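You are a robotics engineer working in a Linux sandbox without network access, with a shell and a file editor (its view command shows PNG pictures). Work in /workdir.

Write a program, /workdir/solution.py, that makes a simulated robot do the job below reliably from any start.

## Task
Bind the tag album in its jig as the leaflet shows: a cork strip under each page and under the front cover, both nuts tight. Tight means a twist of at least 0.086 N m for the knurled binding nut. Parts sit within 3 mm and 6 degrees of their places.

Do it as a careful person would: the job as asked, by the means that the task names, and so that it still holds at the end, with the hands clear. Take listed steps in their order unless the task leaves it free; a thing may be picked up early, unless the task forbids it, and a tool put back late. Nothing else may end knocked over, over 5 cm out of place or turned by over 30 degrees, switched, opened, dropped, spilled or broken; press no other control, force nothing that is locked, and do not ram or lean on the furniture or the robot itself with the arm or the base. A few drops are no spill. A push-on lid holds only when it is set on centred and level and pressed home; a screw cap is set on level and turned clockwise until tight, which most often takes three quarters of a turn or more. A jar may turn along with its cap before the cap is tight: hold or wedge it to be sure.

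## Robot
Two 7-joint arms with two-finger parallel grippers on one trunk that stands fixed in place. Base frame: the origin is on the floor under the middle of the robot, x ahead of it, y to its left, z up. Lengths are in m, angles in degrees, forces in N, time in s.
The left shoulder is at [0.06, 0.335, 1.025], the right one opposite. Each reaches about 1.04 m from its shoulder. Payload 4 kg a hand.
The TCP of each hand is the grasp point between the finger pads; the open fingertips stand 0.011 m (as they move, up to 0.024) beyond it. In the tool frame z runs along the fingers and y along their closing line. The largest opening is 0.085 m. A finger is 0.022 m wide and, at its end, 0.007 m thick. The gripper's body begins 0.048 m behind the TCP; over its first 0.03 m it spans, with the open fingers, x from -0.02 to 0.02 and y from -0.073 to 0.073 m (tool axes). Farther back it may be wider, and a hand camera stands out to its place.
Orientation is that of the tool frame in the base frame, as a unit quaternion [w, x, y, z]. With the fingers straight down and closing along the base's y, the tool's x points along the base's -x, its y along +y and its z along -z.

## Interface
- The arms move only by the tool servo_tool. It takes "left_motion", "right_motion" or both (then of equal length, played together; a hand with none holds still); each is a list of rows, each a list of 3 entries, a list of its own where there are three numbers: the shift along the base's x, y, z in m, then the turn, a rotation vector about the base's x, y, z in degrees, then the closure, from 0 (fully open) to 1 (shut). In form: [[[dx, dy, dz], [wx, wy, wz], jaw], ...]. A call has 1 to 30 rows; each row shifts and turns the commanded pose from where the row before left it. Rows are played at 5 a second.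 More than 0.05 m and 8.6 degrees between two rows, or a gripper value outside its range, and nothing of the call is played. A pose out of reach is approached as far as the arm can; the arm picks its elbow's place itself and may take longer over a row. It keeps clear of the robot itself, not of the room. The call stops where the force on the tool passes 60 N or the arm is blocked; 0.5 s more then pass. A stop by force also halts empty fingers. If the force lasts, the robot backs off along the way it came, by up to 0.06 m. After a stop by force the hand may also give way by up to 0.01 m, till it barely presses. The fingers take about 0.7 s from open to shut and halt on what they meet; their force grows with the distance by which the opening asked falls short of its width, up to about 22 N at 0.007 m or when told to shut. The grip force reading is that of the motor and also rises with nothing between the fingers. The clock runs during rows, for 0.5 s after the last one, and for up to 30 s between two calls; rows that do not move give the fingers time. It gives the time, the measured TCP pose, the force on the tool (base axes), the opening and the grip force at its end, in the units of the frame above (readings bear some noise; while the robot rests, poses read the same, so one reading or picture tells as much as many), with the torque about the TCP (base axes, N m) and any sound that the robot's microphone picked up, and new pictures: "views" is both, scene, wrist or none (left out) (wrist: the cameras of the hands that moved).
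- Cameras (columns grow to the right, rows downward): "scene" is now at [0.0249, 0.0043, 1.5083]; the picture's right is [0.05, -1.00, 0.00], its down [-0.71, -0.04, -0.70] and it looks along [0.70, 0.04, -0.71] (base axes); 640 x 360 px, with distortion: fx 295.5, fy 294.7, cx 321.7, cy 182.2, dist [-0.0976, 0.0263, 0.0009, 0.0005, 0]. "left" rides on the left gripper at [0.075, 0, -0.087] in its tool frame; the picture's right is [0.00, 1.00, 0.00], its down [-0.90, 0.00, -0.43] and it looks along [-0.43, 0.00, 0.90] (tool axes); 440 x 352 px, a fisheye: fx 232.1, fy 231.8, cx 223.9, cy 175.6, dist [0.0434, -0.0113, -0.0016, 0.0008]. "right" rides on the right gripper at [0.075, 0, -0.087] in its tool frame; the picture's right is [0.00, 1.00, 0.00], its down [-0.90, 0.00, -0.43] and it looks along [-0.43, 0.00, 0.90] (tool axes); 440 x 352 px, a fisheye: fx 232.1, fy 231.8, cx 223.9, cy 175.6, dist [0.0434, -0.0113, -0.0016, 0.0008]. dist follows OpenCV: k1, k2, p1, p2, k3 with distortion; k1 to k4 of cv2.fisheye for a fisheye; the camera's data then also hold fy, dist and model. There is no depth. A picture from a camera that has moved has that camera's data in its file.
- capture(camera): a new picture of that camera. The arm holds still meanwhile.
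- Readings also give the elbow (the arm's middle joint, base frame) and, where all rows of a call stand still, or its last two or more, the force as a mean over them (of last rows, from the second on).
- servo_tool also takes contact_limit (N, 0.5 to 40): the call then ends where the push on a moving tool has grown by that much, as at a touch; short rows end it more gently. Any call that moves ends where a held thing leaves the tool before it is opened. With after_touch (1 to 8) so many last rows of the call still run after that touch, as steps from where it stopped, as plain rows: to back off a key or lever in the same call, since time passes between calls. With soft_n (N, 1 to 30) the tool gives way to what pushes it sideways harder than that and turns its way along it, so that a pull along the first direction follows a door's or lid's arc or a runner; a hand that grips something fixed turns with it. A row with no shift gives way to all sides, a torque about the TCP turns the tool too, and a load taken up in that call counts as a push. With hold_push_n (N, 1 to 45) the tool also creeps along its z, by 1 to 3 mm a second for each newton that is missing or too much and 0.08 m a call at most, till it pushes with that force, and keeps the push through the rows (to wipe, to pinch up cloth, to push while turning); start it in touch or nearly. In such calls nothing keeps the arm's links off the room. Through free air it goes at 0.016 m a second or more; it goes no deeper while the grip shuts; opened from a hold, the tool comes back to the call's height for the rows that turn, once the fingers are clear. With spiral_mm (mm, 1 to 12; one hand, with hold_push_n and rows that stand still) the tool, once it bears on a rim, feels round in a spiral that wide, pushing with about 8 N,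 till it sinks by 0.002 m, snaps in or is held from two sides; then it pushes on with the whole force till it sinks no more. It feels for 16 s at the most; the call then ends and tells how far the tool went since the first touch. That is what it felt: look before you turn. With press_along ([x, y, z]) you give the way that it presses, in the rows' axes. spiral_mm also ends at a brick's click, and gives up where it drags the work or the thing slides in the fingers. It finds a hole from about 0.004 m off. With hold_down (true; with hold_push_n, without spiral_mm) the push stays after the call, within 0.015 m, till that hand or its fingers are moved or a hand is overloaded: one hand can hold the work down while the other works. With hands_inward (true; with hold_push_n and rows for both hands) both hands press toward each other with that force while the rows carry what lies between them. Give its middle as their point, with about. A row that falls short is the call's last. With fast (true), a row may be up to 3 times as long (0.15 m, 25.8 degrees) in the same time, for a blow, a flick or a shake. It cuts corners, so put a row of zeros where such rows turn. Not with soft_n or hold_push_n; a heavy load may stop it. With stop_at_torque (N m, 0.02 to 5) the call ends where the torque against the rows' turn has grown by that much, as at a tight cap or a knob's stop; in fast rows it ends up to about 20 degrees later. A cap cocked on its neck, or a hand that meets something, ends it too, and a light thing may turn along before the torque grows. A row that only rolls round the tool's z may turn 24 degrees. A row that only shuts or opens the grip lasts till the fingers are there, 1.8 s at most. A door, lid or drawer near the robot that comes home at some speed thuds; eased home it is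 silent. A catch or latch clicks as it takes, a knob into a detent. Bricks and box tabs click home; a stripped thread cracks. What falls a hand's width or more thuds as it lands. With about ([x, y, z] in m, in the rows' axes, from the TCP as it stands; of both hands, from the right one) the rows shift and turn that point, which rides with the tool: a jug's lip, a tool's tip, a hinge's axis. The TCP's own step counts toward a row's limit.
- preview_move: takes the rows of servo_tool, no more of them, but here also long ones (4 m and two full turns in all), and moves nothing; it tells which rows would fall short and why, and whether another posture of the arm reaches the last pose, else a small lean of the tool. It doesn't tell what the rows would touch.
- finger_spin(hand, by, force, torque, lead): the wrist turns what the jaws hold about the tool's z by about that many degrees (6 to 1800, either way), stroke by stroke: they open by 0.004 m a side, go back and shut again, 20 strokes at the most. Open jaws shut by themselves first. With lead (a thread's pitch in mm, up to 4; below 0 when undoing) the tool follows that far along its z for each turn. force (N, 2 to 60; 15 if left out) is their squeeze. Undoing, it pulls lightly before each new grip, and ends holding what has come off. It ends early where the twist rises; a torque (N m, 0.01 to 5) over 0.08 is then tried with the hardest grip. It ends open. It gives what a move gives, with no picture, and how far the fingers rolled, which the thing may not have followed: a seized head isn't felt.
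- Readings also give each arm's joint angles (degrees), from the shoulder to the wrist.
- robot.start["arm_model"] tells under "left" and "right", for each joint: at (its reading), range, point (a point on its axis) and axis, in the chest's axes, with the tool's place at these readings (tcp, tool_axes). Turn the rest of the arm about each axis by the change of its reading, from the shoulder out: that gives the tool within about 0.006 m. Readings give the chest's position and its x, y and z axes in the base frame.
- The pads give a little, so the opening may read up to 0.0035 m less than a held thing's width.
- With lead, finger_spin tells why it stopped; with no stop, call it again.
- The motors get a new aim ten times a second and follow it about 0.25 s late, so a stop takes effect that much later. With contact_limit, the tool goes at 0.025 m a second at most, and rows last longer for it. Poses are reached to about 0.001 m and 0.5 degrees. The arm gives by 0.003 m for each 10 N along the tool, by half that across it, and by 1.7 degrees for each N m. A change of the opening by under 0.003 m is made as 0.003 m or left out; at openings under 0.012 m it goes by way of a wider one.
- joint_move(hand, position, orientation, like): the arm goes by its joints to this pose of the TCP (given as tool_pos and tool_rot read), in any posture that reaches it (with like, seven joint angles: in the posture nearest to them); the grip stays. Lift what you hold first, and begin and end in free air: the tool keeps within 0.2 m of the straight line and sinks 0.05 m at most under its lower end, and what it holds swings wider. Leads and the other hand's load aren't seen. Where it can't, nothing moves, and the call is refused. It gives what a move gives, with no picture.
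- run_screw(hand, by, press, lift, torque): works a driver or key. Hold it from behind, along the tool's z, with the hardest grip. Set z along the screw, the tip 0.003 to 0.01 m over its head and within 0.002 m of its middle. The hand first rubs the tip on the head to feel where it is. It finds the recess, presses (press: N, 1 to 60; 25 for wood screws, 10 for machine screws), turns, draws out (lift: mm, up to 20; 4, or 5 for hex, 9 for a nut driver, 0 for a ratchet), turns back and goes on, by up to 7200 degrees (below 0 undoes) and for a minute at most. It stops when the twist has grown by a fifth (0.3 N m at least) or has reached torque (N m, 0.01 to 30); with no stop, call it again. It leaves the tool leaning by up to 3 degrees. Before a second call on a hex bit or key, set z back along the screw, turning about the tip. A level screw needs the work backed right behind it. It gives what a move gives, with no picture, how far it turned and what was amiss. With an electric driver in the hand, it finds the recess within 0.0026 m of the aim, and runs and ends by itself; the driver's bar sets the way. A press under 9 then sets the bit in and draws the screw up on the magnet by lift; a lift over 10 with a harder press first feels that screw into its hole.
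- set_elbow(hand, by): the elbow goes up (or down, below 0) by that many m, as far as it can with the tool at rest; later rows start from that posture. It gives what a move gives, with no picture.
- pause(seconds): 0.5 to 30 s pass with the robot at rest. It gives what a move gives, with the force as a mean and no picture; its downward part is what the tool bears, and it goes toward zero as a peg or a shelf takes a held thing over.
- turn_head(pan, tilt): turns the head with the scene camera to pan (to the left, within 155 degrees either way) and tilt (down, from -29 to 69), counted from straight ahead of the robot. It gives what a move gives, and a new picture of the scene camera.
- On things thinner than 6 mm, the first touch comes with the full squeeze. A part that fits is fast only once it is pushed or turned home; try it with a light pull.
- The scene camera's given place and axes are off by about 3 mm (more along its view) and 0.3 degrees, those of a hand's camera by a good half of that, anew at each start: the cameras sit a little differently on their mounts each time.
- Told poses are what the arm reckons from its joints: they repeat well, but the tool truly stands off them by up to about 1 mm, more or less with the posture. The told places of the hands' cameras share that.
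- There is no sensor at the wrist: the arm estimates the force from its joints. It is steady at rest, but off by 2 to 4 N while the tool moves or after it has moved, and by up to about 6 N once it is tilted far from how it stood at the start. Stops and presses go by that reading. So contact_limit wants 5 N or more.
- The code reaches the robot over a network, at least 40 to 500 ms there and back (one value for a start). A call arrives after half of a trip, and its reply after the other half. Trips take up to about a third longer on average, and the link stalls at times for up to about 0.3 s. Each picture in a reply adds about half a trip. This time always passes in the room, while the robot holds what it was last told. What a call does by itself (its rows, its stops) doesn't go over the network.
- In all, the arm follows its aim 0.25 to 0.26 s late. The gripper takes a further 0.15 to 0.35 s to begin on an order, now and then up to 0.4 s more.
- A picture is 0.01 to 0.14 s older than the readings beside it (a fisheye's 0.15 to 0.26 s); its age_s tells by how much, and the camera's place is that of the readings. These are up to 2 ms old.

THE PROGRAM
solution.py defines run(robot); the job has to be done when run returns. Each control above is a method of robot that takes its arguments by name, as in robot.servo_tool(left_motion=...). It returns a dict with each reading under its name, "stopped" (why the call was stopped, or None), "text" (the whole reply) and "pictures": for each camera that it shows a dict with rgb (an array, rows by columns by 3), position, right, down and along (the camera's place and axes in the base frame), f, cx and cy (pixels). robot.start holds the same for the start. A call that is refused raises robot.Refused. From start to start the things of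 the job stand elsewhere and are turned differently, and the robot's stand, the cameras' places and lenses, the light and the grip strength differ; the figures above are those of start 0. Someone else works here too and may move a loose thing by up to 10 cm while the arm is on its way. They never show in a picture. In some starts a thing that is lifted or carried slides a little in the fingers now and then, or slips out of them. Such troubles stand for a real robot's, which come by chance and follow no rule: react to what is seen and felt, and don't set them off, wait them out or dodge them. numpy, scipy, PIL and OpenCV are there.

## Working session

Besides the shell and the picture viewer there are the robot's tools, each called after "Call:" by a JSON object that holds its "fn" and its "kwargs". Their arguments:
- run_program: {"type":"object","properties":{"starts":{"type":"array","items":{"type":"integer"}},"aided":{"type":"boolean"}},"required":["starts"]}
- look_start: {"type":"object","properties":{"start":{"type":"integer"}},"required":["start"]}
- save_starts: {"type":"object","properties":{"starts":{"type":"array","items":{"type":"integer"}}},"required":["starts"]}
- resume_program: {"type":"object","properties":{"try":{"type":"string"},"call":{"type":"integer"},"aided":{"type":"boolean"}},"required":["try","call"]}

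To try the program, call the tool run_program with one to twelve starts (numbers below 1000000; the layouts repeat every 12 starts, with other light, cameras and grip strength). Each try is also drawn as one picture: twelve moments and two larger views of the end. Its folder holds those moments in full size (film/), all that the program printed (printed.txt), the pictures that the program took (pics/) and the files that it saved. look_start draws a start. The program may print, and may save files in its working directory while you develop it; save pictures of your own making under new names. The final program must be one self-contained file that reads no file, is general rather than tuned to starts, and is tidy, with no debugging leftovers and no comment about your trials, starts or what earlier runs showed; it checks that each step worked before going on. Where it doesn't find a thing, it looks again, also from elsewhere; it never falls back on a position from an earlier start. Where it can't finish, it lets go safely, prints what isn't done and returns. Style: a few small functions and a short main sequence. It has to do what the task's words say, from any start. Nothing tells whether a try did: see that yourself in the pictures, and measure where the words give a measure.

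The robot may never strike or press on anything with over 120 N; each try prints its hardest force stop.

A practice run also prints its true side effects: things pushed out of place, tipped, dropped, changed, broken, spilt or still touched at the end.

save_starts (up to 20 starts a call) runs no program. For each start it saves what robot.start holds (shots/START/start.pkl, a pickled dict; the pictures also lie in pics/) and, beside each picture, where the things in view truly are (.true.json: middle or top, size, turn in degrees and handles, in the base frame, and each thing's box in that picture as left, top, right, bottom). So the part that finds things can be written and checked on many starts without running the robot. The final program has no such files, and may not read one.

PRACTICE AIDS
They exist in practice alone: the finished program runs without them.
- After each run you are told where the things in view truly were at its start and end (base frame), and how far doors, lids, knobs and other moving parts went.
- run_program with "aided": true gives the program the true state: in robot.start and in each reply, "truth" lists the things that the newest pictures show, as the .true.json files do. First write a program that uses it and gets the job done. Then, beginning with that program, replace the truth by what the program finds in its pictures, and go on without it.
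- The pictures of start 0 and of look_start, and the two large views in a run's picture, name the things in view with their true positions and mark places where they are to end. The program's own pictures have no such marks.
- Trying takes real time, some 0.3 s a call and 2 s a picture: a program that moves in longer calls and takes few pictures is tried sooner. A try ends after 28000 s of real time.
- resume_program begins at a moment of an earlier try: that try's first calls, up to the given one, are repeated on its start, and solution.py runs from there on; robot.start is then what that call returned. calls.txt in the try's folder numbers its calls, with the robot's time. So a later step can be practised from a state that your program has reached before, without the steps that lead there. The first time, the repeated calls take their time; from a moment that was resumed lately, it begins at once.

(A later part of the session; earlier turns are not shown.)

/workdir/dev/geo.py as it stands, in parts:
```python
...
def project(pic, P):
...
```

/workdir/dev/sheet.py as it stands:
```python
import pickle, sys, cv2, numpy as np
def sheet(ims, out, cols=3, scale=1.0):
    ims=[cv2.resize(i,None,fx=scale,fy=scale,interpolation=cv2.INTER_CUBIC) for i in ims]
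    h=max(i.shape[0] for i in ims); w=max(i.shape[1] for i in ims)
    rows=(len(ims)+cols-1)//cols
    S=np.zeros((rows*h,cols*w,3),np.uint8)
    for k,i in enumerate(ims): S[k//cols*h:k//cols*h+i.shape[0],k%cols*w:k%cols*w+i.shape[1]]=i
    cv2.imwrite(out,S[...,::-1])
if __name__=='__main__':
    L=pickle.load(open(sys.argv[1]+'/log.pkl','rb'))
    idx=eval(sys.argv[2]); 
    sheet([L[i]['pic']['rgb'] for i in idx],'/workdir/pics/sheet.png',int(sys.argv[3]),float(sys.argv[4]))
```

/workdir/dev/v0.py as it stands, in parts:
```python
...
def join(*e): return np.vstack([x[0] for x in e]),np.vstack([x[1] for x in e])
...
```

```bash
cd /workdir; cat > dev/layouts.py <<'E'
import pickle
for s in range(12):
    L=pickle.load(open(f'runs/005_start{s}/log.pkl','rb'))
    T={}
    for e in L:
        for t in e['truth']:
            if 'yaw' in t: T[(t['name'],tuple(t['centre']))]=t
    out={}
    for (n,c),t in sorted(T.items()):
        out.setdefault(n,[]).append((c[0],c[1],round(t['yaw'])) if 'nut' not in n else (c[0],c[1]))
    print(s,' '.join(f"{k.split()[-1] if 'page' not in k else k.split()[0]}:{v}" for k,v in out.items() if k not in('blue back cover',) and 'rest' not in k).replace(', ',','))
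E
python3 dev/layouts.py; tail -30 runs/008_start8/printed.txt | cut -c1-400; cat runs/008_start8/calls.txt | tail -5
```

```text
0 leaflet:[(0.89,0.047,-90)] jig:[(0.725,0.01,-90)] cover:[(0.707,0.274,175)] strip:[(0.728,-0.256,-3),(0.731,-0.211,-3),(0.734,-0.166,-3)] green:[(0.715,0.359,175)] nut:[(0.633,0.112),(0.64,0.043)] pink:[(0.699,0.19,175)]
1 leaflet:[(0.879,0.053,-86)] jig:[(0.725,0.01,-90)] cover:[(0.657,0.294,-180)] strip:[(0.669,-0.138,26),(0.689,-0.178,26),(0.708,-0.219,26)] green:[(0.656,0.379,-180)] nut:[(0.639,0.026),(0.65,0.084)] pink:[(0.657,0.209,-180)]
2 leaflet:[(0.874,0.019,-91)] jig:[(0.725,0.01,-90)] cover:[(0.694,0.292,172)] strip:[(0.664,-0.132,13),(0.674,-0.176,13),(0.685,-0.219,13)] green:[(0.706,0.376,172)] nut:[(0.636,-0.062),(0.656,0.031)] pink:[(0.682,0.208,172)]
3 leaflet:[(0.943,0.088,-90)] jig:[(0.775,0.01,-90)] cover:[(0.734,0.253,169)] strip:[(0.723,-0.129,8),(0.729,-0.174,8),(0.735,-0.218,8)] green:[(0.75,0.336,169)] nut:[(0.664,-0.037),(0.7,0.037)] pink:[(0.717,0.169,169)]
4 leaflet:[(0.879,-0.024,-88)] jig:[(0.725,-0.04,-90)] cover:[(0.682,0.242,174)] strip:[(0.657,-0.173,5),(0.661,-0.218,5),(0.665,-0.263,5)] green:[(0.691,0.327,174)] nut:[(0.647,-0.028),(0.647,0.011)] pink:[(0.674,0.158,174)]
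5 leaflet:[(0.822,-0.06,-88)] jig:[(0.675,-0.04,-90)] cover:[(0.614,0.236,178)] strip:[(0.629,-0.18,20),(0.644,-0.222,20),(0.66,-0.265,20)] green:[(0.616,0.321,178)] nut:[(0.576,-0.092),(0.69,0.091)] pink:[(0.611,0.151,178)]
6 leaflet:[(0.921,0.021,-93)] jig:[(0.775,0.01,-90)] cover:[(0.733,0.272,167)] strip:[(0.71,-0.247,-13),(0.72,-0.203,-13),(0.73,-0.16,-13)] green:[(0.753,0.354,167)] nut:[(0.678,-0.089),(0.684,0.087)] pink:[(0.714,0.189,167)]
7 leaflet:[(0.884,-0.021,-91)] jig:[(0.725,-0.04,-90)] cover:[(0.696,0.215,172)] strip:[(0.683,-0.291,-13),(0.692,-0.247,-13),(0.702,-0.204,-13)] green:[(0.708,0.299,172)] nut:[(0.628,-0.118),(0.654,-0.052)] pink:[(0.684,0.131,172)]
8 leaflet:[(0.929,-0.008,-92)] jig:[(0.775,0.01,-90)] cover:[(0.742,0.233,-180)] strip:[(0.715,-0.172,38),(0.742,-0.207,38),(0.77,-0.243,38)] green:[(0.741,0.318,-180)] nut:[(0.664,-0.001),(0.667,-0.053)] pink:[(0.742,0.148,-180)]
9 leaflet:[(0.826,-0.004,-94)] jig:[(0.675,0.01,-90)] cover:[(0.619,0.253,174)] strip:[(0.603,-0.237,-14),(0.614,-0.194,-14),(0.625,-0.15,-14)] green:[(0.628,0.338,174)] nut:[(0.588,-0.022),(0.596,0.045)] pink:[(0.609,0.169,174)]
10 leaflet:[(0.929,-0.009,-86)] jig:[(0.775,0.01,-90)] cover:[(0.747,0.235,175)] strip:[(0.705,-0.164,6),(0.71,-0.208,6),(0.714,-0.253,6)] green:[(0.754,0.32,175)] nut:[(0.671,-0.006),(0.699,-0.073)] pink:[(0.74,0.151,175)]
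11 leaflet:[(0.874,-0.063,-94)] jig:[(0.725,-0.04,-90)] cover:[(0.678,0.192,-175)] strip:[(0.659,-0.192,5),(0.662,-0.237,5),(0.666,-0.282,5)] green:[(0.67,0.277,-175)] nut:[(0.635,-0.023),(0.637,-0.108)] pink:[(0.685,0.108,-175)]
spin pos [0.6844, 0.0191, 0.8744] rot [0.009, -0.703, 0.711, 0.002] F [0.7, 0.7, -0.4] M [0.15, 0.25, -0.13] gap 0.0296 gf 0.0 J [25.3, 65.9, -7.4, 27.0, 7.8, 87.3, 62.0] stop  t 372.8 []
['fingers rolled: 720.0', 'strokes: 6']
[('brown fro', [0.664, -0.01, 0.843], -91.0, 0, {}), ('knurled b', [0.684, 0.019, 0.852], 61.0, 0, {}), ('knurled b', [0.648, -0.135, 0.806], -15.0, 0, {}), ('binding j', [0.664, -0.011, 0.811], -90.0, 0, {})]
spin pos [0.6846, 0.019, 0.8746] rot [0.012, -0.701, 0.713, -0.004] F [0.7, -0.3, -0.9] M [0.3, 0.29, 0.02] gap 0.0308 gf 0.0 J [25.1, 64.8, -8.1, 29.5, 8.5, 85.2, 61.8] stop  t 432.1 []
['fingers rolled: 720.0', 'strokes: 6']
[('brown fro', [0.665, -0.01, 0.843], -90.0, 0, {}), ('knurled b', [0.685, 0.02, 0.851], 62.0, 0, {}), ('knurled b', [0.648, -0.135, 0.806], -15.0, 0, {}), ('binding j', [0.664, -0.011, 0.811], -90.0, 0, {})]
spin pos [0.6846, 0.0189, 0.8745] rot [0.012, -0.532, 0.847, -0.002] F [0.4, 0.5, -0.5] M [0.23, 0.24, -0.03] gap 0.0296 gf 0.0 J [24.3, 64.9, -11.5, 29.5, 11.4, 85.2, 85.8] stop the twist at the wrist rose to the torque asked for t 444.8 []
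['fingers rolled: 11.0', 'strokes: 2', 'stopped: the twist at the wrist rose to the torque asked for']
[('brown fro', [0.665, -0.01, 0.843], -90.0, 0, {}), ('knurled b', [0.685, 0.019, 0.851], 36.0, 0, {}), ('knurled b', [0.648, -0.135, 0.806], -15.0, 0, {}), ('binding j', [0.664, -0.011, 0.811], -90.0, 0, {})]
at nut pos [0.6487, -0.1357, 0.8265] rot [0.0, 0.708, 0.707, 0.0] F [0.9, 1.5, -0.4] M [-0.14, 0.19, -0.15] gap 0.0341 gf 0.1 J [13.7, 54.1, -10.0, 62.5, 9.1, 64.1, 66.3] stop  t 455.1 []
grip pos [0.6487, -0.1356, 0.8265] rot [0.0, 0.708, 0.707, 0.0] F [1.1, 1.2, -0.1] M [-0.13, 0.21, -0.14] gap 0.0192 gf 43.2 J [13.7, 54.1, -10.0, 62.5, 9.1, 64.1, 66.3] stop  t 456.2 []
hover pos [0.6846, -0.06, 0.8832] rot [0.0, 0.705, 0.71, 0.003] F [-1.6, -2.8, -1.2] M [0.64, -0.2, -0.05] gap 0.0192 gf 43.9 J [20.6, 61.2, -9.9, 35.9, 8.6, 83.1, 64.1] stop  t 460.1 []
[('brown fro', [0.665, -0.01, 0.843], -90.0, 0, {}), ('knurled b', [0.685, 0.019, 0.851], 36.0, 0, {}), ('knurled b', [0.685, -0.059, 0.863], -14.0, 0, {}), ('binding j', [0.664, -0.011, 0.811], -90.0, 0, {})]
stopped: stopped in row 6 (right hand): the force on the tool changed by as much as was asked; the commanded pose now lies on the row's line, as far along as the tool got
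on pos [0.6845, -0.0597, 0.8789] rot [-0.003, 0.706, 0.708, 0.0] F [-1.1, -1.7, 1.3] M [0.44, 0.08, -0.01] gap 0.0192 gf 44.3 J [20.6, 61.8, -9.9, 35.4, 8.5, 83.3, 63.8] stop stopped in row 6 (right hand): the force on the tool changed t 462.1 []
nut bottom 0.8524
[('brown fro', [0.665, -0.01, 0.843], -90.0, 0, {}), ('knurled b', [0.685, 0.019, 0.851], 36.0, 0, {}), ('knurled b', [0.685, -0.059, 0.859], -15.0, 0, {}), ('binding j', [0.664, -0.011, 0.811], -90.0, 0, {})]
spin pos [0.683, -0.06, 0.8774] rot [0.0, -0.706, 0.708, 0.004] F [-1.8, -2.1, -0.5] M [0.58, -0.31, -0.15] gap 0.0296 gf 0.1 J [27.9, 61.2, 17.0, 37.0, -15.4, 83.4, -107.7] stop  t 511.1 []
['fingers rolled: 720.0', 'strokes: 5']
[('brown fro', [0.664, -0.01, 0.843], -90.0, 0, {}), ('knurled b', [0.684, 0.02, 0.851], 36.0, 0, {}), ('knurled b', [0.684, -0.06, 0.855], -17.0, 0, {}), ('binding j', [0.664, -0.011, 0.811], -90.0, 0, {})]
spin pos [0.6824, -0.0603, 0.8761] rot [0.005, -0.705, 0.709, 0.001] F [-0.3, -1.8, -0.2] M [0.27, 0.03, -0.09] gap 0.0296 gf 0.1 J [27.9, 60.4, 16.2, 39.0, -14.6, 81.5, -107.9] stop  t 569.2 []
['fingers rolled: 720.0', 'strokes: 5']
[('brown fro', [0.664, -0.01, 0.843], -91.0, 0, {}), ('knurled b', [0.684, 0.019, 0.851], 35.0, 0, {}), ('knurled b', [0.683, -0.061, 0.853], -16.0, 0, {}), ('binding j', [0.664, -0.011, 0.811], -90.0, 0, {})]
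spin pos [0.6831, -0.0599, 0.8749] rot [0.001, -0.705, 0.71, 0.0] F [-0.3, -0.3, -1.2] M [0.09, -0.04, -0.17] gap 0.0296 gf 0.0 J [28.0, 60.9, 16.6, 37.9, -14.6, 82.3, -108.3] stop  t 628.7 []
['fingers rolled: 720.0', 'strokes: 5']
[('brown fro', [0.664, -0.01, 0.843], -90.0, 0, {}), ('knurled b', [0.684, 0.019, 0.851], 36.0, 0, {}), ('knurled b', [0.684, -0.061, 0.851], -14.0, 0, {}), ('binding j', [0.664, -0.011, 0.811], -90.0, 0, {})]
spin pos [0.6828, -0.0598, 0.8747] rot [-0.005, 0.998, 0.066, 0.003] F [0.0, 0.2, -1.9] M [0.03, -0.04, -0.07] gap 0.0293 gf 0.0 J [23.0, 60.3, -0.7, 38.6, 0.2, 80.5, -15.7] stop the twist at the wrist rose to the torque asked for t 665.2 []
['fingers rolled: 243.0', 'strokes: 4', 'stopped: the twist at the wrist rose to the torque asked for']
[('brown fro', [0.663, -0.01, 0.843], -90.0, 0, {}), ('knurled b', [0.683, 0.02, 0.851], 36.0, 0, {}), ('knurled b', [0.683, -0.06, 0.851], 82.0, 0, {}), ('binding j', [0.664, -0.011, 0.811], -90.0, 0, {})]
................................................................................................................................................................................................................................................................................................................................................................................................................
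312 665.3 s capture
313 665.4 s capture
314 666.6 s servo_tool
315 667.5 s servo_tool
316 669.5 s servo_tool
```

```bash
cd /workdir; python3 - <<'E'
import pickle
L=pickle.load(open('runs/007_start8/log.pkl','rb'))
print([(i,e['tag']) for i,e in enumerate(L) if e['tag'].endswith(('hover','after'))])
E
python3 dev/sheet.py runs/007_start8 "[4,7,12,15,36,47]" 3 1.4
```

```text
[(4, 'cork strip hover'), (7, 'cork strip after'), (12, 'green page hover'), (15, 'green page after'), (20, 'cork strip hover'), (23, 'cork strip after'), (28, 'pink page hover'), (31, 'pink page after'), (36, 'cork strip hover'), (39, 'cork strip after'), (44, 'brown front cover hover'), (47, 'brown front cover after')]
```

View /workdir/pics/sheet.png

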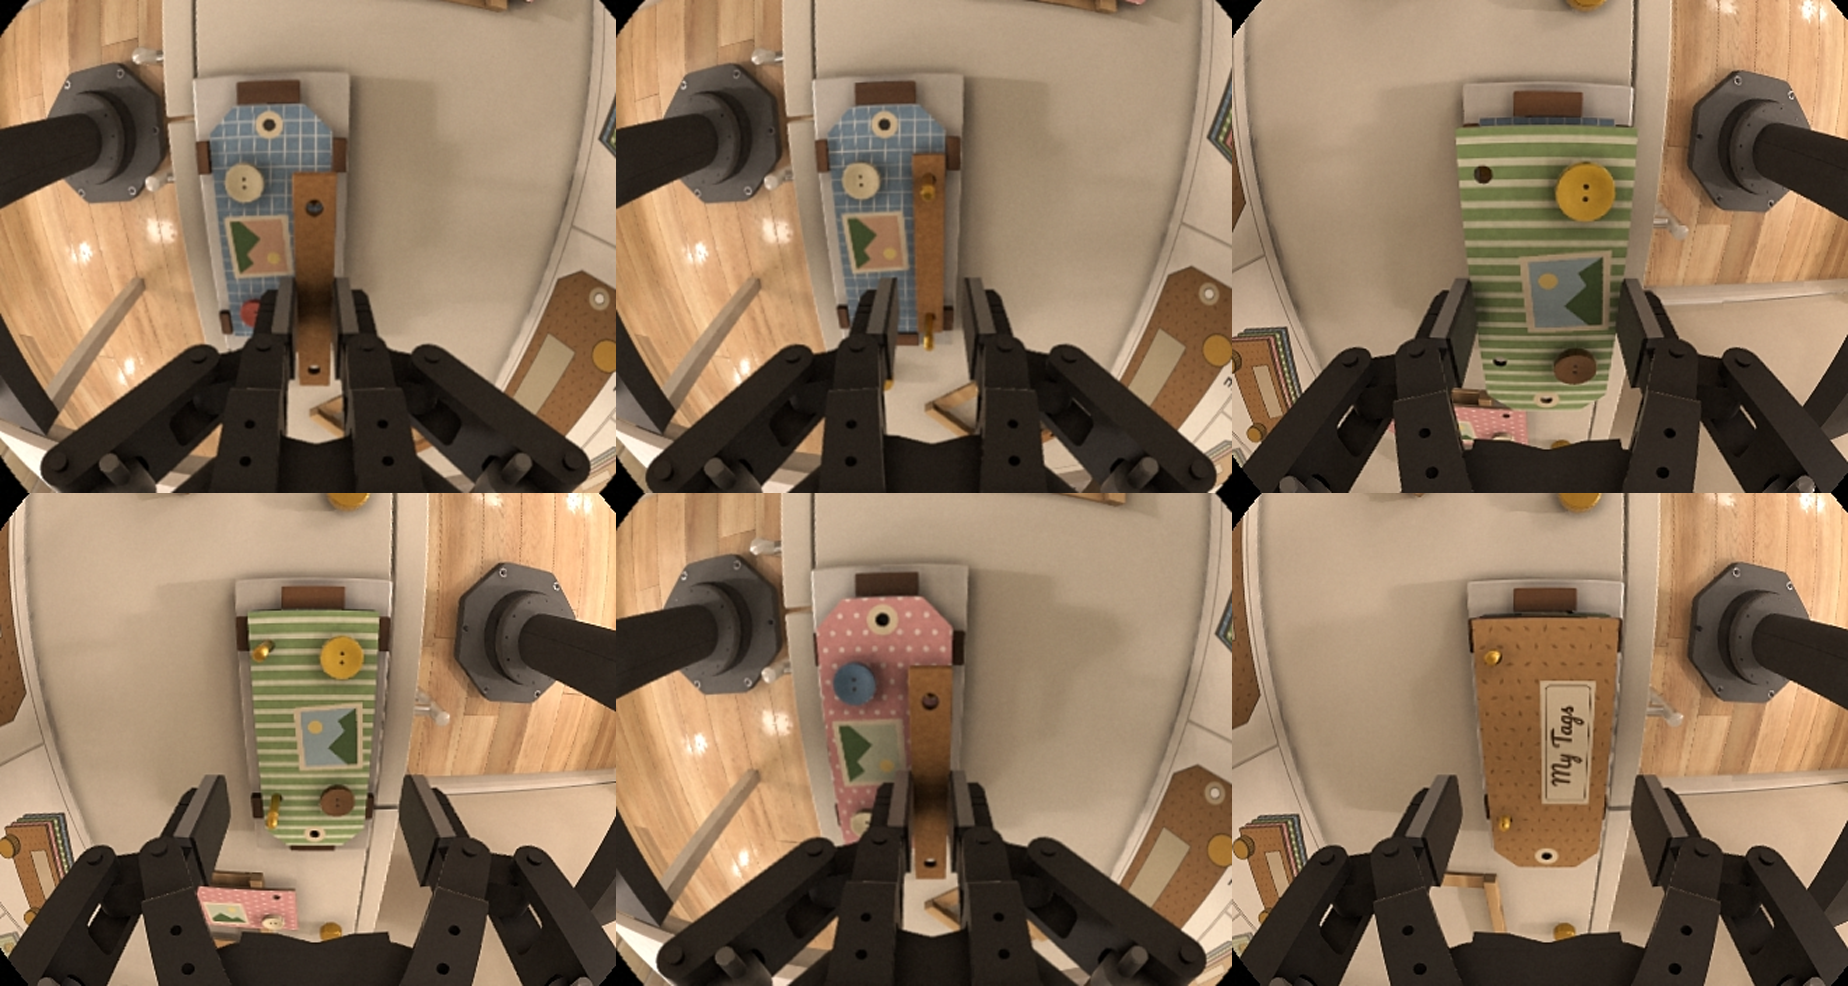

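```bash
cd /workdir; cat > dev/zoomposts.py <<'E'
import pickle,sys,numpy as np,cv2
sys.path.insert(0,'dev')
from geo import *
from sheet import sheet
L=pickle.load(open('runs/007_start8/log.pkl','rb'))
L6=pickle.load(open('runs/006_start8/log.pkl','rb'))
ims=[]
for e in [L6[14],L6[18]]+[L[i] for i in (7,15,23,31,39,47)]:
    p=e['pic']
    for y in (0.02,-0.06):
        uv=project(p,np.array([0.684,y,0.84]))
        x,yv=int(uv[0]),int(uv[1])
        ims.append(p['rgb'][max(0,yv-28):yv+28,x-22:x+22])
sheet(ims,'pics/sheet.png',8,5)
E
python3 dev/zoomposts.py
```

```text
(no output)
```

View /workdir/pics/sheet.png

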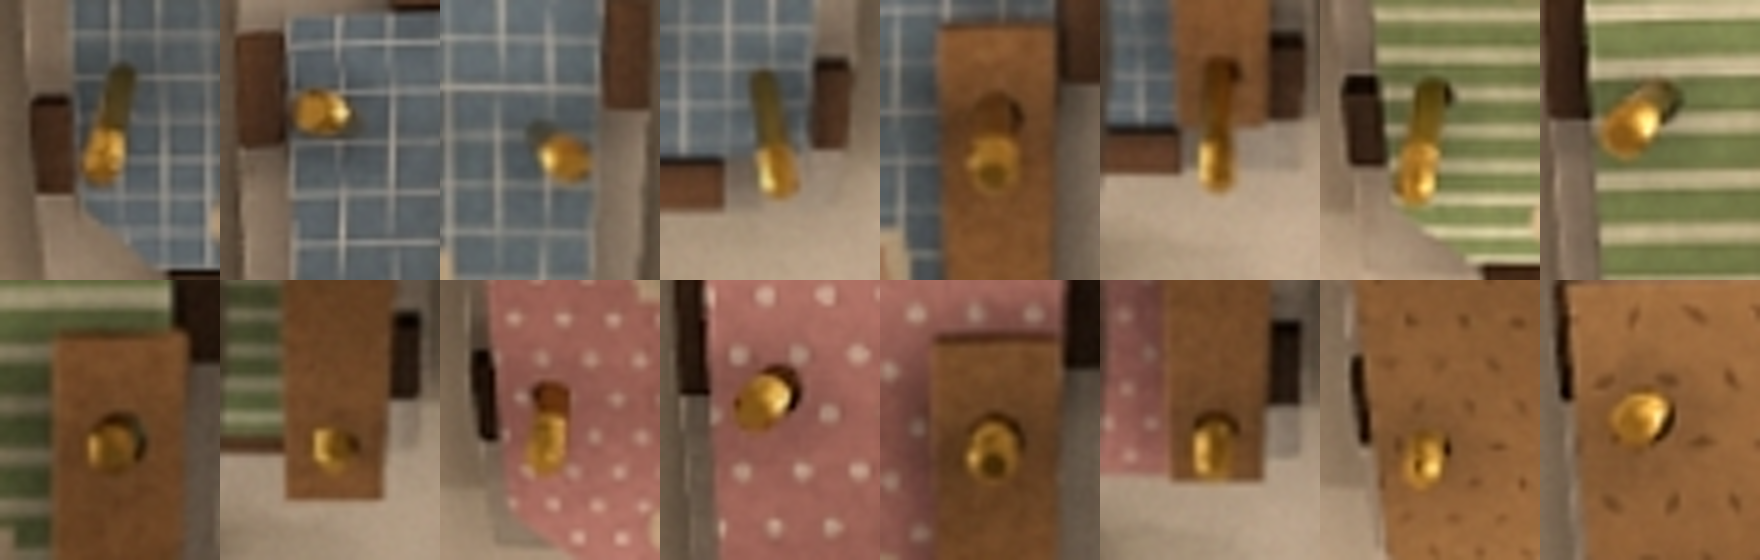

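```bash
cd /workdir; grep -E "^(hover|on|down|\[)" runs/007_start8/printed.txt | sed -E 's/ gf .* stop/ stop/' | cut -c1-250; cat start0/pics/000_left.json; python3 - <<'E'
import pickle
L=pickle.load(open('runs/007_start8/log.pkl','rb'))
print({k:v for k,v in L[0]['pic'].items() if k!='rgb'})
E
ls -la --time-style=full-iso runs/007_start8 runs/008_start8 runs/006_start8 | grep -E "printed|calls|log|solution"
```

```text
hover pos [0.6841, -0.0205, 0.8795] rot [0.0, 0.708, 0.706, 0.0] F [-1.8, -1.1, 0.5] M [0.19, -0.15, -0.06] gap 0.0148 stop  t 107.3 []
[{'name': 'cork strip', 'centre': [0.684, -0.02, 0.859], 'size': [0.104, 0.015, 0.005], 'yaw': 90.0, 'tilt': 0, 'foot_top_z': [0.856, 0.862]}]
on pos [0.6841, -0.0217, 0.8701] rot [0.0, 0.708, 0.706, 0.0] F [-2.2, -0.9, 1.3] M [0.32, -0.36, -0.13] gap 0.0148 stop  t 109.0 []
down pos [0.6837, -0.0208, 0.8454] rot [-0.001, 0.705, 0.71, 0.0] F [-0.1, -0.8, 3.9] M [0.25, -0.07, -0.01] gap 0.0148 stop  t 111.5 []
[([0.685, -0.021, 0.823], 90.0, 0), ([0.664, -0.011, 0.835], -90.0, 0), ([0.664, -0.011, 0.811], -90.0, 0)]
hover pos [0.6639, -0.0105, 0.8726] rot [-0.002, 0.71, -0.704, -0.003] F [1.8, 0.4, 0.5] M [0.0, 0.44, 0.03] gap 0.056 stop  t 133.4 []
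[{'name': 'green page', 'centre': [0.664, -0.01, 0.859], 'size': [0.13, 0.056, 0.008], 'yaw': -89.0, 'tilt': 1, 'foot_top_z': [0.854, 0.864]}]
on pos [0.6645, -0.0112, 0.8635] rot [-0.001, -0.706, 0.708, -0.001] F [-0.5, 1.9, 0.9] M [-0.17, 0.06, 0.09] gap 0.056 stop  t 135.1 []
down pos [0.6646, -0.0109, 0.8601] rot [-0.001, -0.707, 0.707, -0.001] F [0.1, -0.1, 0.4] M [0.25, 0.24, 0.13] gap 0.056 stopped in row 5 (left hand): the force on the tool changed  t 136.8 []
[([0.663, -0.011, 0.829], -90.0, 0), ([0.664, -0.011, 0.835], -90.0, 0), ([0.664, -0.011, 0.811], -90.0, 0)]
hover pos [0.6841, -0.0209, 0.8793] rot [0.005, 0.705, 0.709, -0.002] F [-0.7, 0.0, 0.1] M [0.21, -0.15, -0.15] gap 0.0152 stop  t 155.7 []
[{'name': 'cork strip', 'centre': [0.684, -0.021, 0.858], 'size': [0.104, 0.015, 0.005], 'yaw': 90.0, 'tilt': 1, 'foot_top_z': [0.855, 0.861]}]
on pos [0.6837, -0.0204, 0.8696] rot [0.001, 0.708, 0.706, 0.001] F [-1.2, -0.7, 2.3] M [0.39, -0.08, -0.02] gap 0.0148 stop  t 157.3 []
down pos [0.684, -0.0203, 0.8661] rot [-0.001, 0.708, 0.706, 0.001] F [-0.2, -1.9, 2.9] M [0.44, -0.01, -0.13] gap 0.0148 stopped in row 5 (right hand): the force on the tool changed t 159.0 []
[([0.685, -0.021, 0.823], 90.0, 0), ([0.685, -0.021, 0.846], 90.0, 1), ([0.664, -0.011, 0.835], -90.0, 0), ([0.664, -0.011, 0.811], -90.0, 0)]
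hover pos [0.663, -0.011, 0.8719] rot [-0.002, 0.708, -0.706, 0.001] F [0.5, 0.6, 0.8] M [0.27, 0.17, -0.03] gap 0.056 stop  t 181.1 []
[{'name': 'pink page', 'centre': [0.663, -0.011, 0.86], 'size': [0.13, 0.056, 0.008], 'yaw': -90.0, 'tilt': 1, 'foot_top_z': [0.856, 0.865]}]
on pos [0.6645, -0.0109, 0.8634] rot [0.001, 0.708, -0.706, -0.003] F [1.8, 1.3, 0.3] M [0.23, 0.52, -0.07] gap 0.056 stop  t 182.8 []
down pos [0.6638, -0.0109, 0.8513] rot [0.001, -0.705, 0.71, 0.0] F [1.5, 1.0, -0.6] M [0.01, 0.36, -0.06] gap 0.056 stop  t 184.5 []
[([0.664, -0.011, 0.837], -90.0, 0), ([0.664, -0.011, 0.835], -90.0, 0), ([0.664, -0.011, 0.811], -90.0, 0)]
hover pos [0.6838, -0.0208, 0.8796] rot [-0.001, 0.705, 0.71, 0.0] F [-0.2, -2.3, 0.5] M [0.42, -0.06, -0.22] gap 0.0152 stop  t 204.5 []
[{'name': 'cork strip', 'centre': [0.684, -0.021, 0.858], 'size': [0.104, 0.015, 0.005], 'yaw': 91.0, 'tilt': 0, 'foot_top_z': [0.856, 0.861]}]
on pos [0.6839, -0.021, 0.8692] rot [0.002, 0.708, 0.707, 0.003] F [-0.5, -0.9, 0.9] M [0.34, -0.18, -0.13] gap 0.0148 stop  t 206.2 []
down pos [0.6839, -0.0208, 0.8611] rot [-0.001, 0.708, 0.707, 0.0] F [-0.9, -1.0, 2.0] M [0.25, -0.24, -0.09] gap 0.0148 stop  t 207.5 []
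[([0.685, -0.021, 0.823], 90.0, 0), ([0.684, -0.021, 0.831], 90.0, 0), ([0.684, -0.021, 0.839], 90.0, 1), ([0.664, -0.011, 0.835], -90.0, 0), ([0.664, -0.011, 0.811], -90.0, 0)]
hover pos [0.6637, -0.0114, 0.8737] rot [0.001, 0.708, -0.707, -0.002] F [1.0, 0.6, 0.0] M [0.18, 0.37, -0.01] gap 0.056 stop  t 231.0 []
[{'name': 'brown front cover', 'centre': [0.664, -0.011, 0.857], 'size': [0.13, 0.056, 0.003], 'yaw': -90.0, 'tilt': 1, 'foot_top_z': [0.855, 0.859]}]
on pos [0.6649, -0.0105, 0.8627] rot [0.0, 0.708, -0.706, 0.004] F [0.3, 1.4, 0.6] M [-0.01, 0.24, 0.0] gap 0.056 stop  t 232.9 []
down pos [0.6643, -0.0106, 0.8603] rot [0.001, 0.708, -0.706, -0.002] F [0.8, 0.4, 1.5] M [0.09, 0.22, 0.03] gap 0.056 stop  t 234.0 []
[([0.664, -0.01, 0.843], -90.0, 1), ([0.664, -0.01, 0.835], -90.0, 0), ([0.664, -0.011, 0.811], -90.0, 0)]
{"position": [0.3619, 0.1426, 1.2112], "right": [0.0014, 1.0, 0.0024], "down": [0.9039, -0.0023, 0.4278], "along": [0.4278, 0.0016, -0.9039], "f": 232.1, "cx": 223.9, "cy": 175.6, "fy": 231.8, "dist": [0.0434, -0.0113, -0.0016, 0.0008], "model": "fisheye", "age_s": 0.198}{'position': array([ 0.7444, -0.1249,  0.9619]), 'right': array([ 0.6131, -0.79  ,  0.0017]), 'down': array([-0.7142, -0.5533,  0.4287]), 'along': array([-0.3377, -0.2641, -0.9034]), 'f': 232.1, 'cx': 223.9, 'cy': 175.6, 'fy': 231.8, 'dist': array([ 0.0434, -0.0113, -0.0016,  0.0008]), 'model': 'fisheye', 'age_s': 0.183}
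-rw-r--r--  1 agent agent     1927 1970-01-01 00:00:00.000000000 +0000 calls.txt
-rw-r--r--  1 agent agent 10349017 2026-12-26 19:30:04.908741053 +0000 log.pkl
-rw-r--r--  1 agent agent     5592 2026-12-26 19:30:04.908741053 +0000 printed.txt
-rw-r--r--  1 agent agent     5493 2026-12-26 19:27:57.069037885 +0000 solution.py
-rw-r--r--  1 agent agent     5360 1970-01-01 00:00:00.000000000 +0000 calls.txt
-rw-r--r--  1 agent agent 22589163 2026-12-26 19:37:12.168759075 +0000 log.pkl
-rw-r--r--  1 agent agent     9304 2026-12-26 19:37:12.168759075 +0000 printed.txt
-rw-r--r--  1 agent agent     5866 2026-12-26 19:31:14.319543060 +0000 solution.py
-rw-r--r--  1 agent agent    6768 1970-01-01 00:00:00.000000000 +0000 calls.txt
-rw-r--r--  1 agent agent 5644042 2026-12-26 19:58:21.812812626 +0000 log.pkl
-rw-r--r--  1 agent agent    8084 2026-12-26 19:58:21.812812626 +0000 printed.txt
-rw-r--r--  1 agent agent    4991 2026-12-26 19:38:35.081904597 +0000 solution.py
```

```bash
cd /workdir; for s in 0 1 2 3 4 5 6 7 8 9 10 11; do echo $s $(stat -c %y runs/005_start$s/solution.py | cut -c12-19) $(stat -c %y runs/005_start$s/printed.txt | cut -c12-19) $(tail -1 runs/005_start$s/calls.txt); done; ls runs/005_start0 runs/005_start0/pics | head -40; python3 - <<'E'
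import pickle,sys
sys.path.insert(0,'dev')
from sheet import sheet
ims=[pickle.load(open(f'runs/005_start{s}/log.pkl','rb'))[2]['pic']['rgb'] for s in range(12)]
sheet(ims,'pics/sheet.png',4,1.0)
E
```

```text
0 19:25:37 19:26:20 17 28.4 s servo_tool
1 19:25:37 19:26:25 17 34.9 s servo_tool
2 19:25:37 19:26:15 17 20.8 s servo_tool
3 19:24:47 19:25:22 17 31.2 s servo_tool
4 19:25:13 19:25:52 17 30.2 s servo_tool
5 19:25:12 19:25:48 17 28.4 s servo_tool
6 19:24:49 19:25:22 17 27.4 s servo_tool
7 19:25:12 19:25:51 17 29.9 s servo_tool
8 19:25:12 19:25:50 17 26.5 s servo_tool
9 19:24:48 19:25:18 17 28.0 s servo_tool
10 19:24:48 19:25:24 17 35.4 s servo_tool
11 19:25:38 19:26:19 17 24.8 s servo_tool
runs/005_start0:
calls.txt
film
film.png
log.pkl
pics
printed.txt
solution.py

runs/005_start0/pics:
000_left.json
000_left.png
000_right.json
000_right.png
000_scene.json
000_scene.png
004_scene.json
004_scene.png
006_left.json
006_left.png
009_left.json
009_left.png
011_left.json
011_left.png
015_right.json
015_right.png
018_right.json
018_right.png
020_right.json
020_right.png
```

View /workdir/pics/sheet.png

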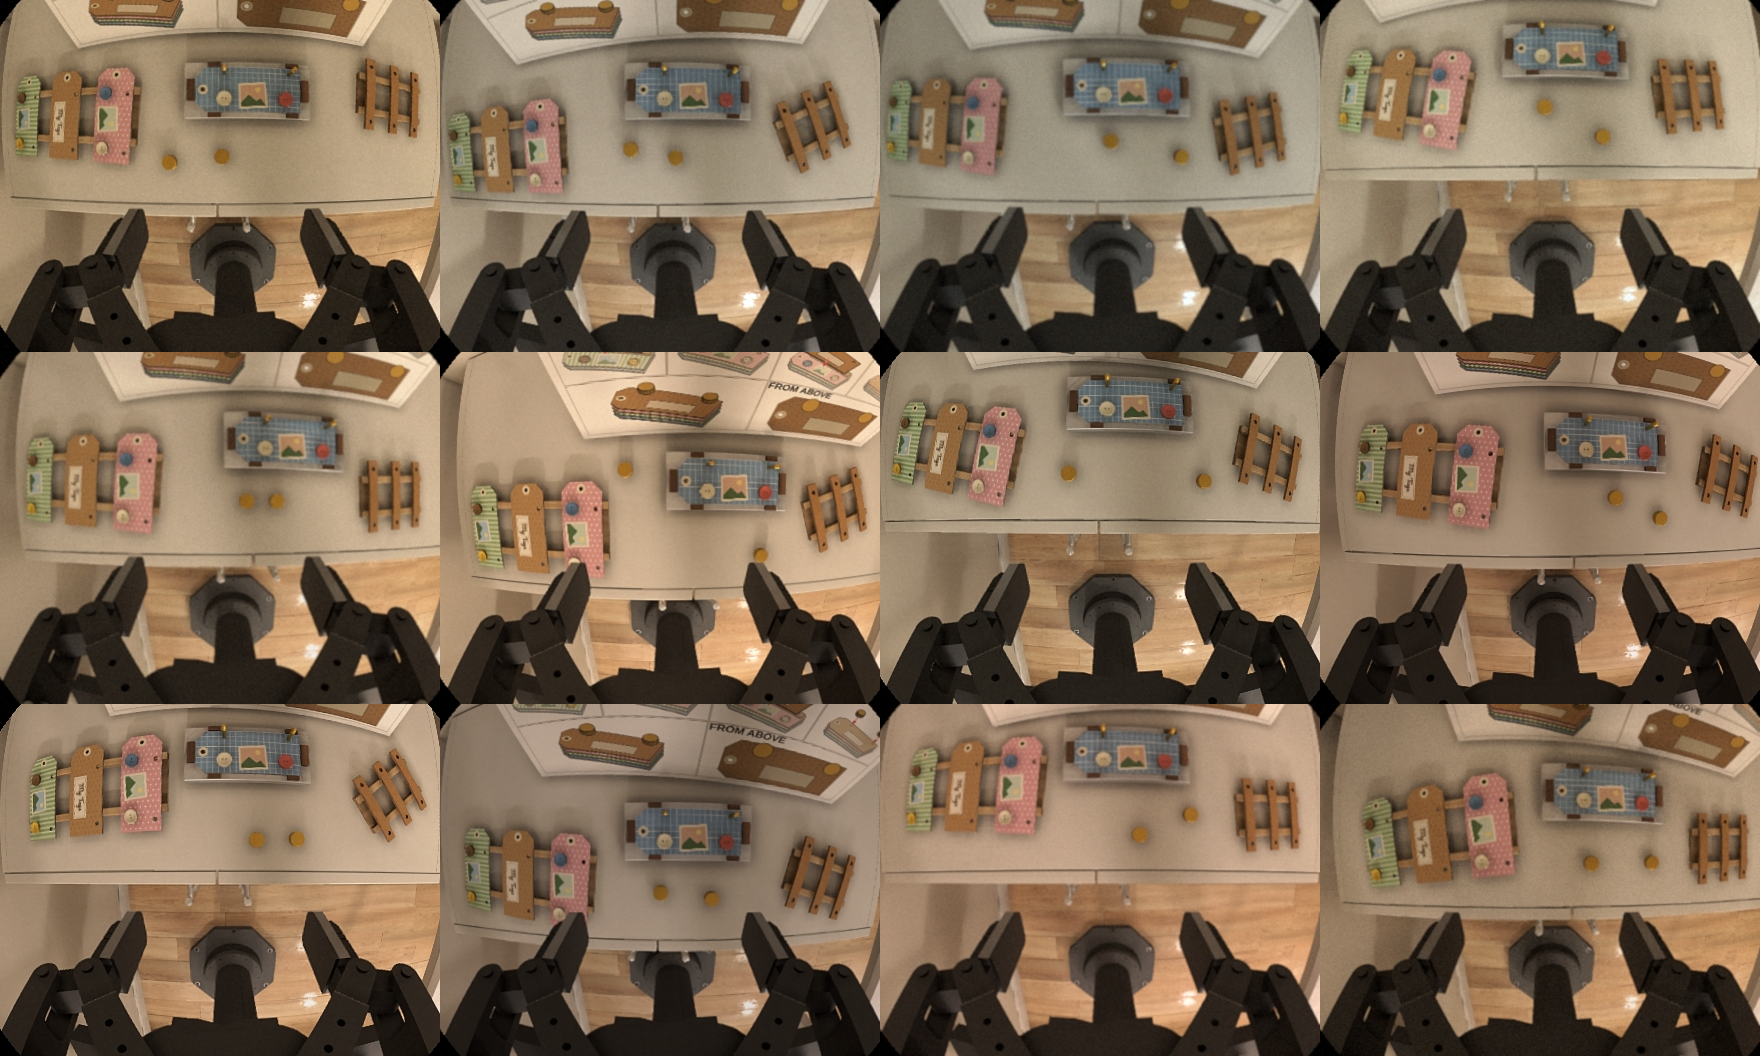

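```bash
cd /workdir; cat dev/explore7.py; cut -c1-260 runs/009_start8/printed.txt | head -40; python3 dev/sheet.py runs/008_start8 "[0,1,2,5,6,7]" 3 1.3
```

```text
def show(b, h):
    t = b.r.capture(camera=h)['truth']
    print([(x['name'][:9], x['centre'], x['yaw']) for x in t if x['name'] in ('knurled binding nut', 'binding jig', 'blue back cover', 'brown front cover')])
def run(robot):
    b = Bot(robot)
    h = 'right'
    show(b, h)
    for tq in (0.03, 0.05, 0.07, 0.09, 0.12, 0.12, 0.15, 0.2, 0.25, 0.3, 0.4, 0.6):
        r = b.call('finger_spin', hand=h, by=400, force=15, torque=tq, lead=0.8)
        print(tq, r['clock'], r[h + '_joint angles'][6], [l for l in r['text'].split('\n') if not l.startswith(('left_', 'right_', 'chest', 'head', 'clock'))])
        show(b, h)
    print('.' * 1500)
[('brown fro', [0.664, -0.01, 0.843], -90.0), ('knurled b', [0.684, 0.019, 0.851], 36.0), ('knurled b', [0.684, -0.061, 0.851], -14.0), ('blue back', [0.664, -0.011, 0.835], -90.0), ('binding j', [0.664, -0.011, 0.811], -90.0)]
0.03 657.3 -103.5 ['fingers rolled: 199.0', 'strokes: 3', 'stopped: the twist at the wrist rose to the torque asked for']
[('brown fro', [0.664, -0.01, 0.843], -90.0), ('knurled b', [0.684, 0.02, 0.851], 36.0), ('knurled b', [0.684, -0.06, 0.851], 110.0), ('blue back', [0.664, -0.01, 0.835], -90.0), ('binding j', [0.664, -0.011, 0.811], -90.0)]
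0.05 669.0 -110.5 ['fingers rolled: 2.0', 'strokes: 2', 'stopped: the twist at the wrist rose to the torque asked for']
[('brown fro', [0.664, -0.01, 0.843], -90.0), ('knurled b', [0.684, 0.02, 0.851], 36.0), ('knurled b', [0.684, -0.06, 0.851], 102.0), ('blue back', [0.664, -0.01, 0.835], -90.0), ('binding j', [0.664, -0.011, 0.811], -90.0)]
0.07 680.4 -115.7 ['fingers rolled: 2.0', 'strokes: 2', 'stopped: the twist at the wrist rose to the torque asked for']
[('brown fro', [0.664, -0.01, 0.843], -89.0), ('knurled b', [0.684, 0.02, 0.851], 37.0), ('knurled b', [0.684, -0.06, 0.851], 96.0), ('blue back', [0.664, -0.01, 0.835], -90.0), ('binding j', [0.664, -0.011, 0.811], -90.0)]
0.09 691.8 -122.0 ['fingers rolled: 2.0', 'strokes: 2', 'stopped: the twist at the wrist rose to the torque asked for']
[('brown fro', [0.664, -0.01, 0.843], -89.0), ('knurled b', [0.684, 0.02, 0.851], 37.0), ('knurled b', [0.684, -0.06, 0.851], 88.0), ('blue back', [0.664, -0.01, 0.835], -90.0), ('binding j', [0.664, -0.011, 0.811], -90.0)]
0.12 703.5 -128.0 ['fingers rolled: 2.0', 'strokes: 2', 'stopped: the twist at the wrist rose to the torque asked for']
[('brown fro', [0.664, -0.01, 0.843], -89.0), ('knurled b', [0.684, 0.019, 0.851], 37.0), ('knurled b', [0.684, -0.061, 0.851], 82.0), ('blue back', [0.664, -0.011, 0.835], -90.0), ('binding j', [0.664, -0.011, 0.811], -90.0)]
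0.12 724.2 37.3 ['fingers rolled: 2.0', 'strokes: 2', 'stopped: the twist at the wrist rose to the torque asked for']
[('brown fro', [0.664, -0.011, 0.843], -89.0), ('knurled b', [0.684, 0.019, 0.851], 37.0), ('knurled b', [0.684, -0.061, 0.851], 78.0), ('blue back', [0.664, -0.011, 0.835], -90.0), ('binding j', [0.664, -0.011, 0.811], -90.0)]
0.15 735.9 31.3 ['fingers rolled: 2.0', 'strokes: 2', 'stopped: the twist at the wrist rose to the torque asked for']
[('brown fro', [0.664, -0.011, 0.843], -89.0), ('knurled b', [0.684, 0.019, 0.851], 37.0), ('knurled b', [0.684, -0.061, 0.851], 72.0), ('blue back', [0.664, -0.011, 0.835], -90.0), ('binding j', [0.664, -0.011, 0.811], -90.0)]
0.2 747.7 22.0 ['fingers rolled: 2.0', 'strokes: 2', 'stopped: the twist at the wrist rose to the torque asked for']
[('brown fro', [0.664, -0.011, 0.843], -90.0), ('knurled b', [0.683, 0.019, 0.851], 36.0), ('knurled b', [0.683, -0.061, 0.851], 63.0), ('blue back', [0.663, -0.011, 0.835], -90.0), ('binding j', [0.664, -0.011, 0.811], -90.0)]
0.25 759.3 11.5 ['fingers rolled: 2.0', 'strokes: 2', 'stopped: the twist at the wrist rose to the torque asked for']
[('brown fro', [0.664, -0.011, 0.843], -90.0), ('knurled b', [0.684, 0.019, 0.851], 36.0), ('knurled b', [0.683, -0.061, 0.851], 53.0), ('blue back', [0.663, -0.011, 0.835], -90.0), ('binding j', [0.664, -0.011, 0.811], -90.0)]
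0.3 771.2 0.2 ['fingers rolled: 2.0', 'strokes: 2', 'stopped: the twist at the wrist rose to the torque asked for']
[('brown fro', [0.666, -0.01, 0.843], -92.0), ('knurled b', [0.687, 0.019, 0.851], 34.0), ('knurled b', [0.683, -0.061, 0.851], 43.0), ('blue back', [0.665, -0.011, 0.835], -92.0), ('binding j', [0.666, -0.01, 0.811], -93.0)]
0.4 809.0 -27.6 ['fingers rolled: 269.0', 'strokes: 3', 'stopped: the grip shut on nothing']
[('brown fro', [0.67, 0.0, 0.843], -112.0), ('knurled b', [0.7, 0.019, 0.851], 14.0), ('knurled b', [0.669, -0.054, 0.851], 15.0), ('blue back', [0.67, -0.001, 0.835], -113.0), ('binding j', [0.67, 0.0, 0.811], -112.0)]
0.6 811.2 -27.6 ['fingers rolled: 0.0', 'strokes: 0', 'stopped: the jaws are shut, and hold nothing']
[('brown fro', [0.67, 0.0, 0.843], -112.0), ('knurled b', [0.7, 0.019, 0.851], 14.0), ('knurled b', [0.669, -0.054, 0.851], 15.0), ('blue back', [0.67, -0.001, 0.835], -113.0), ('binding j', [0.67, 0.0, 0.811], -112.0)]
....................................................................................................................................................................................................................................................................
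```

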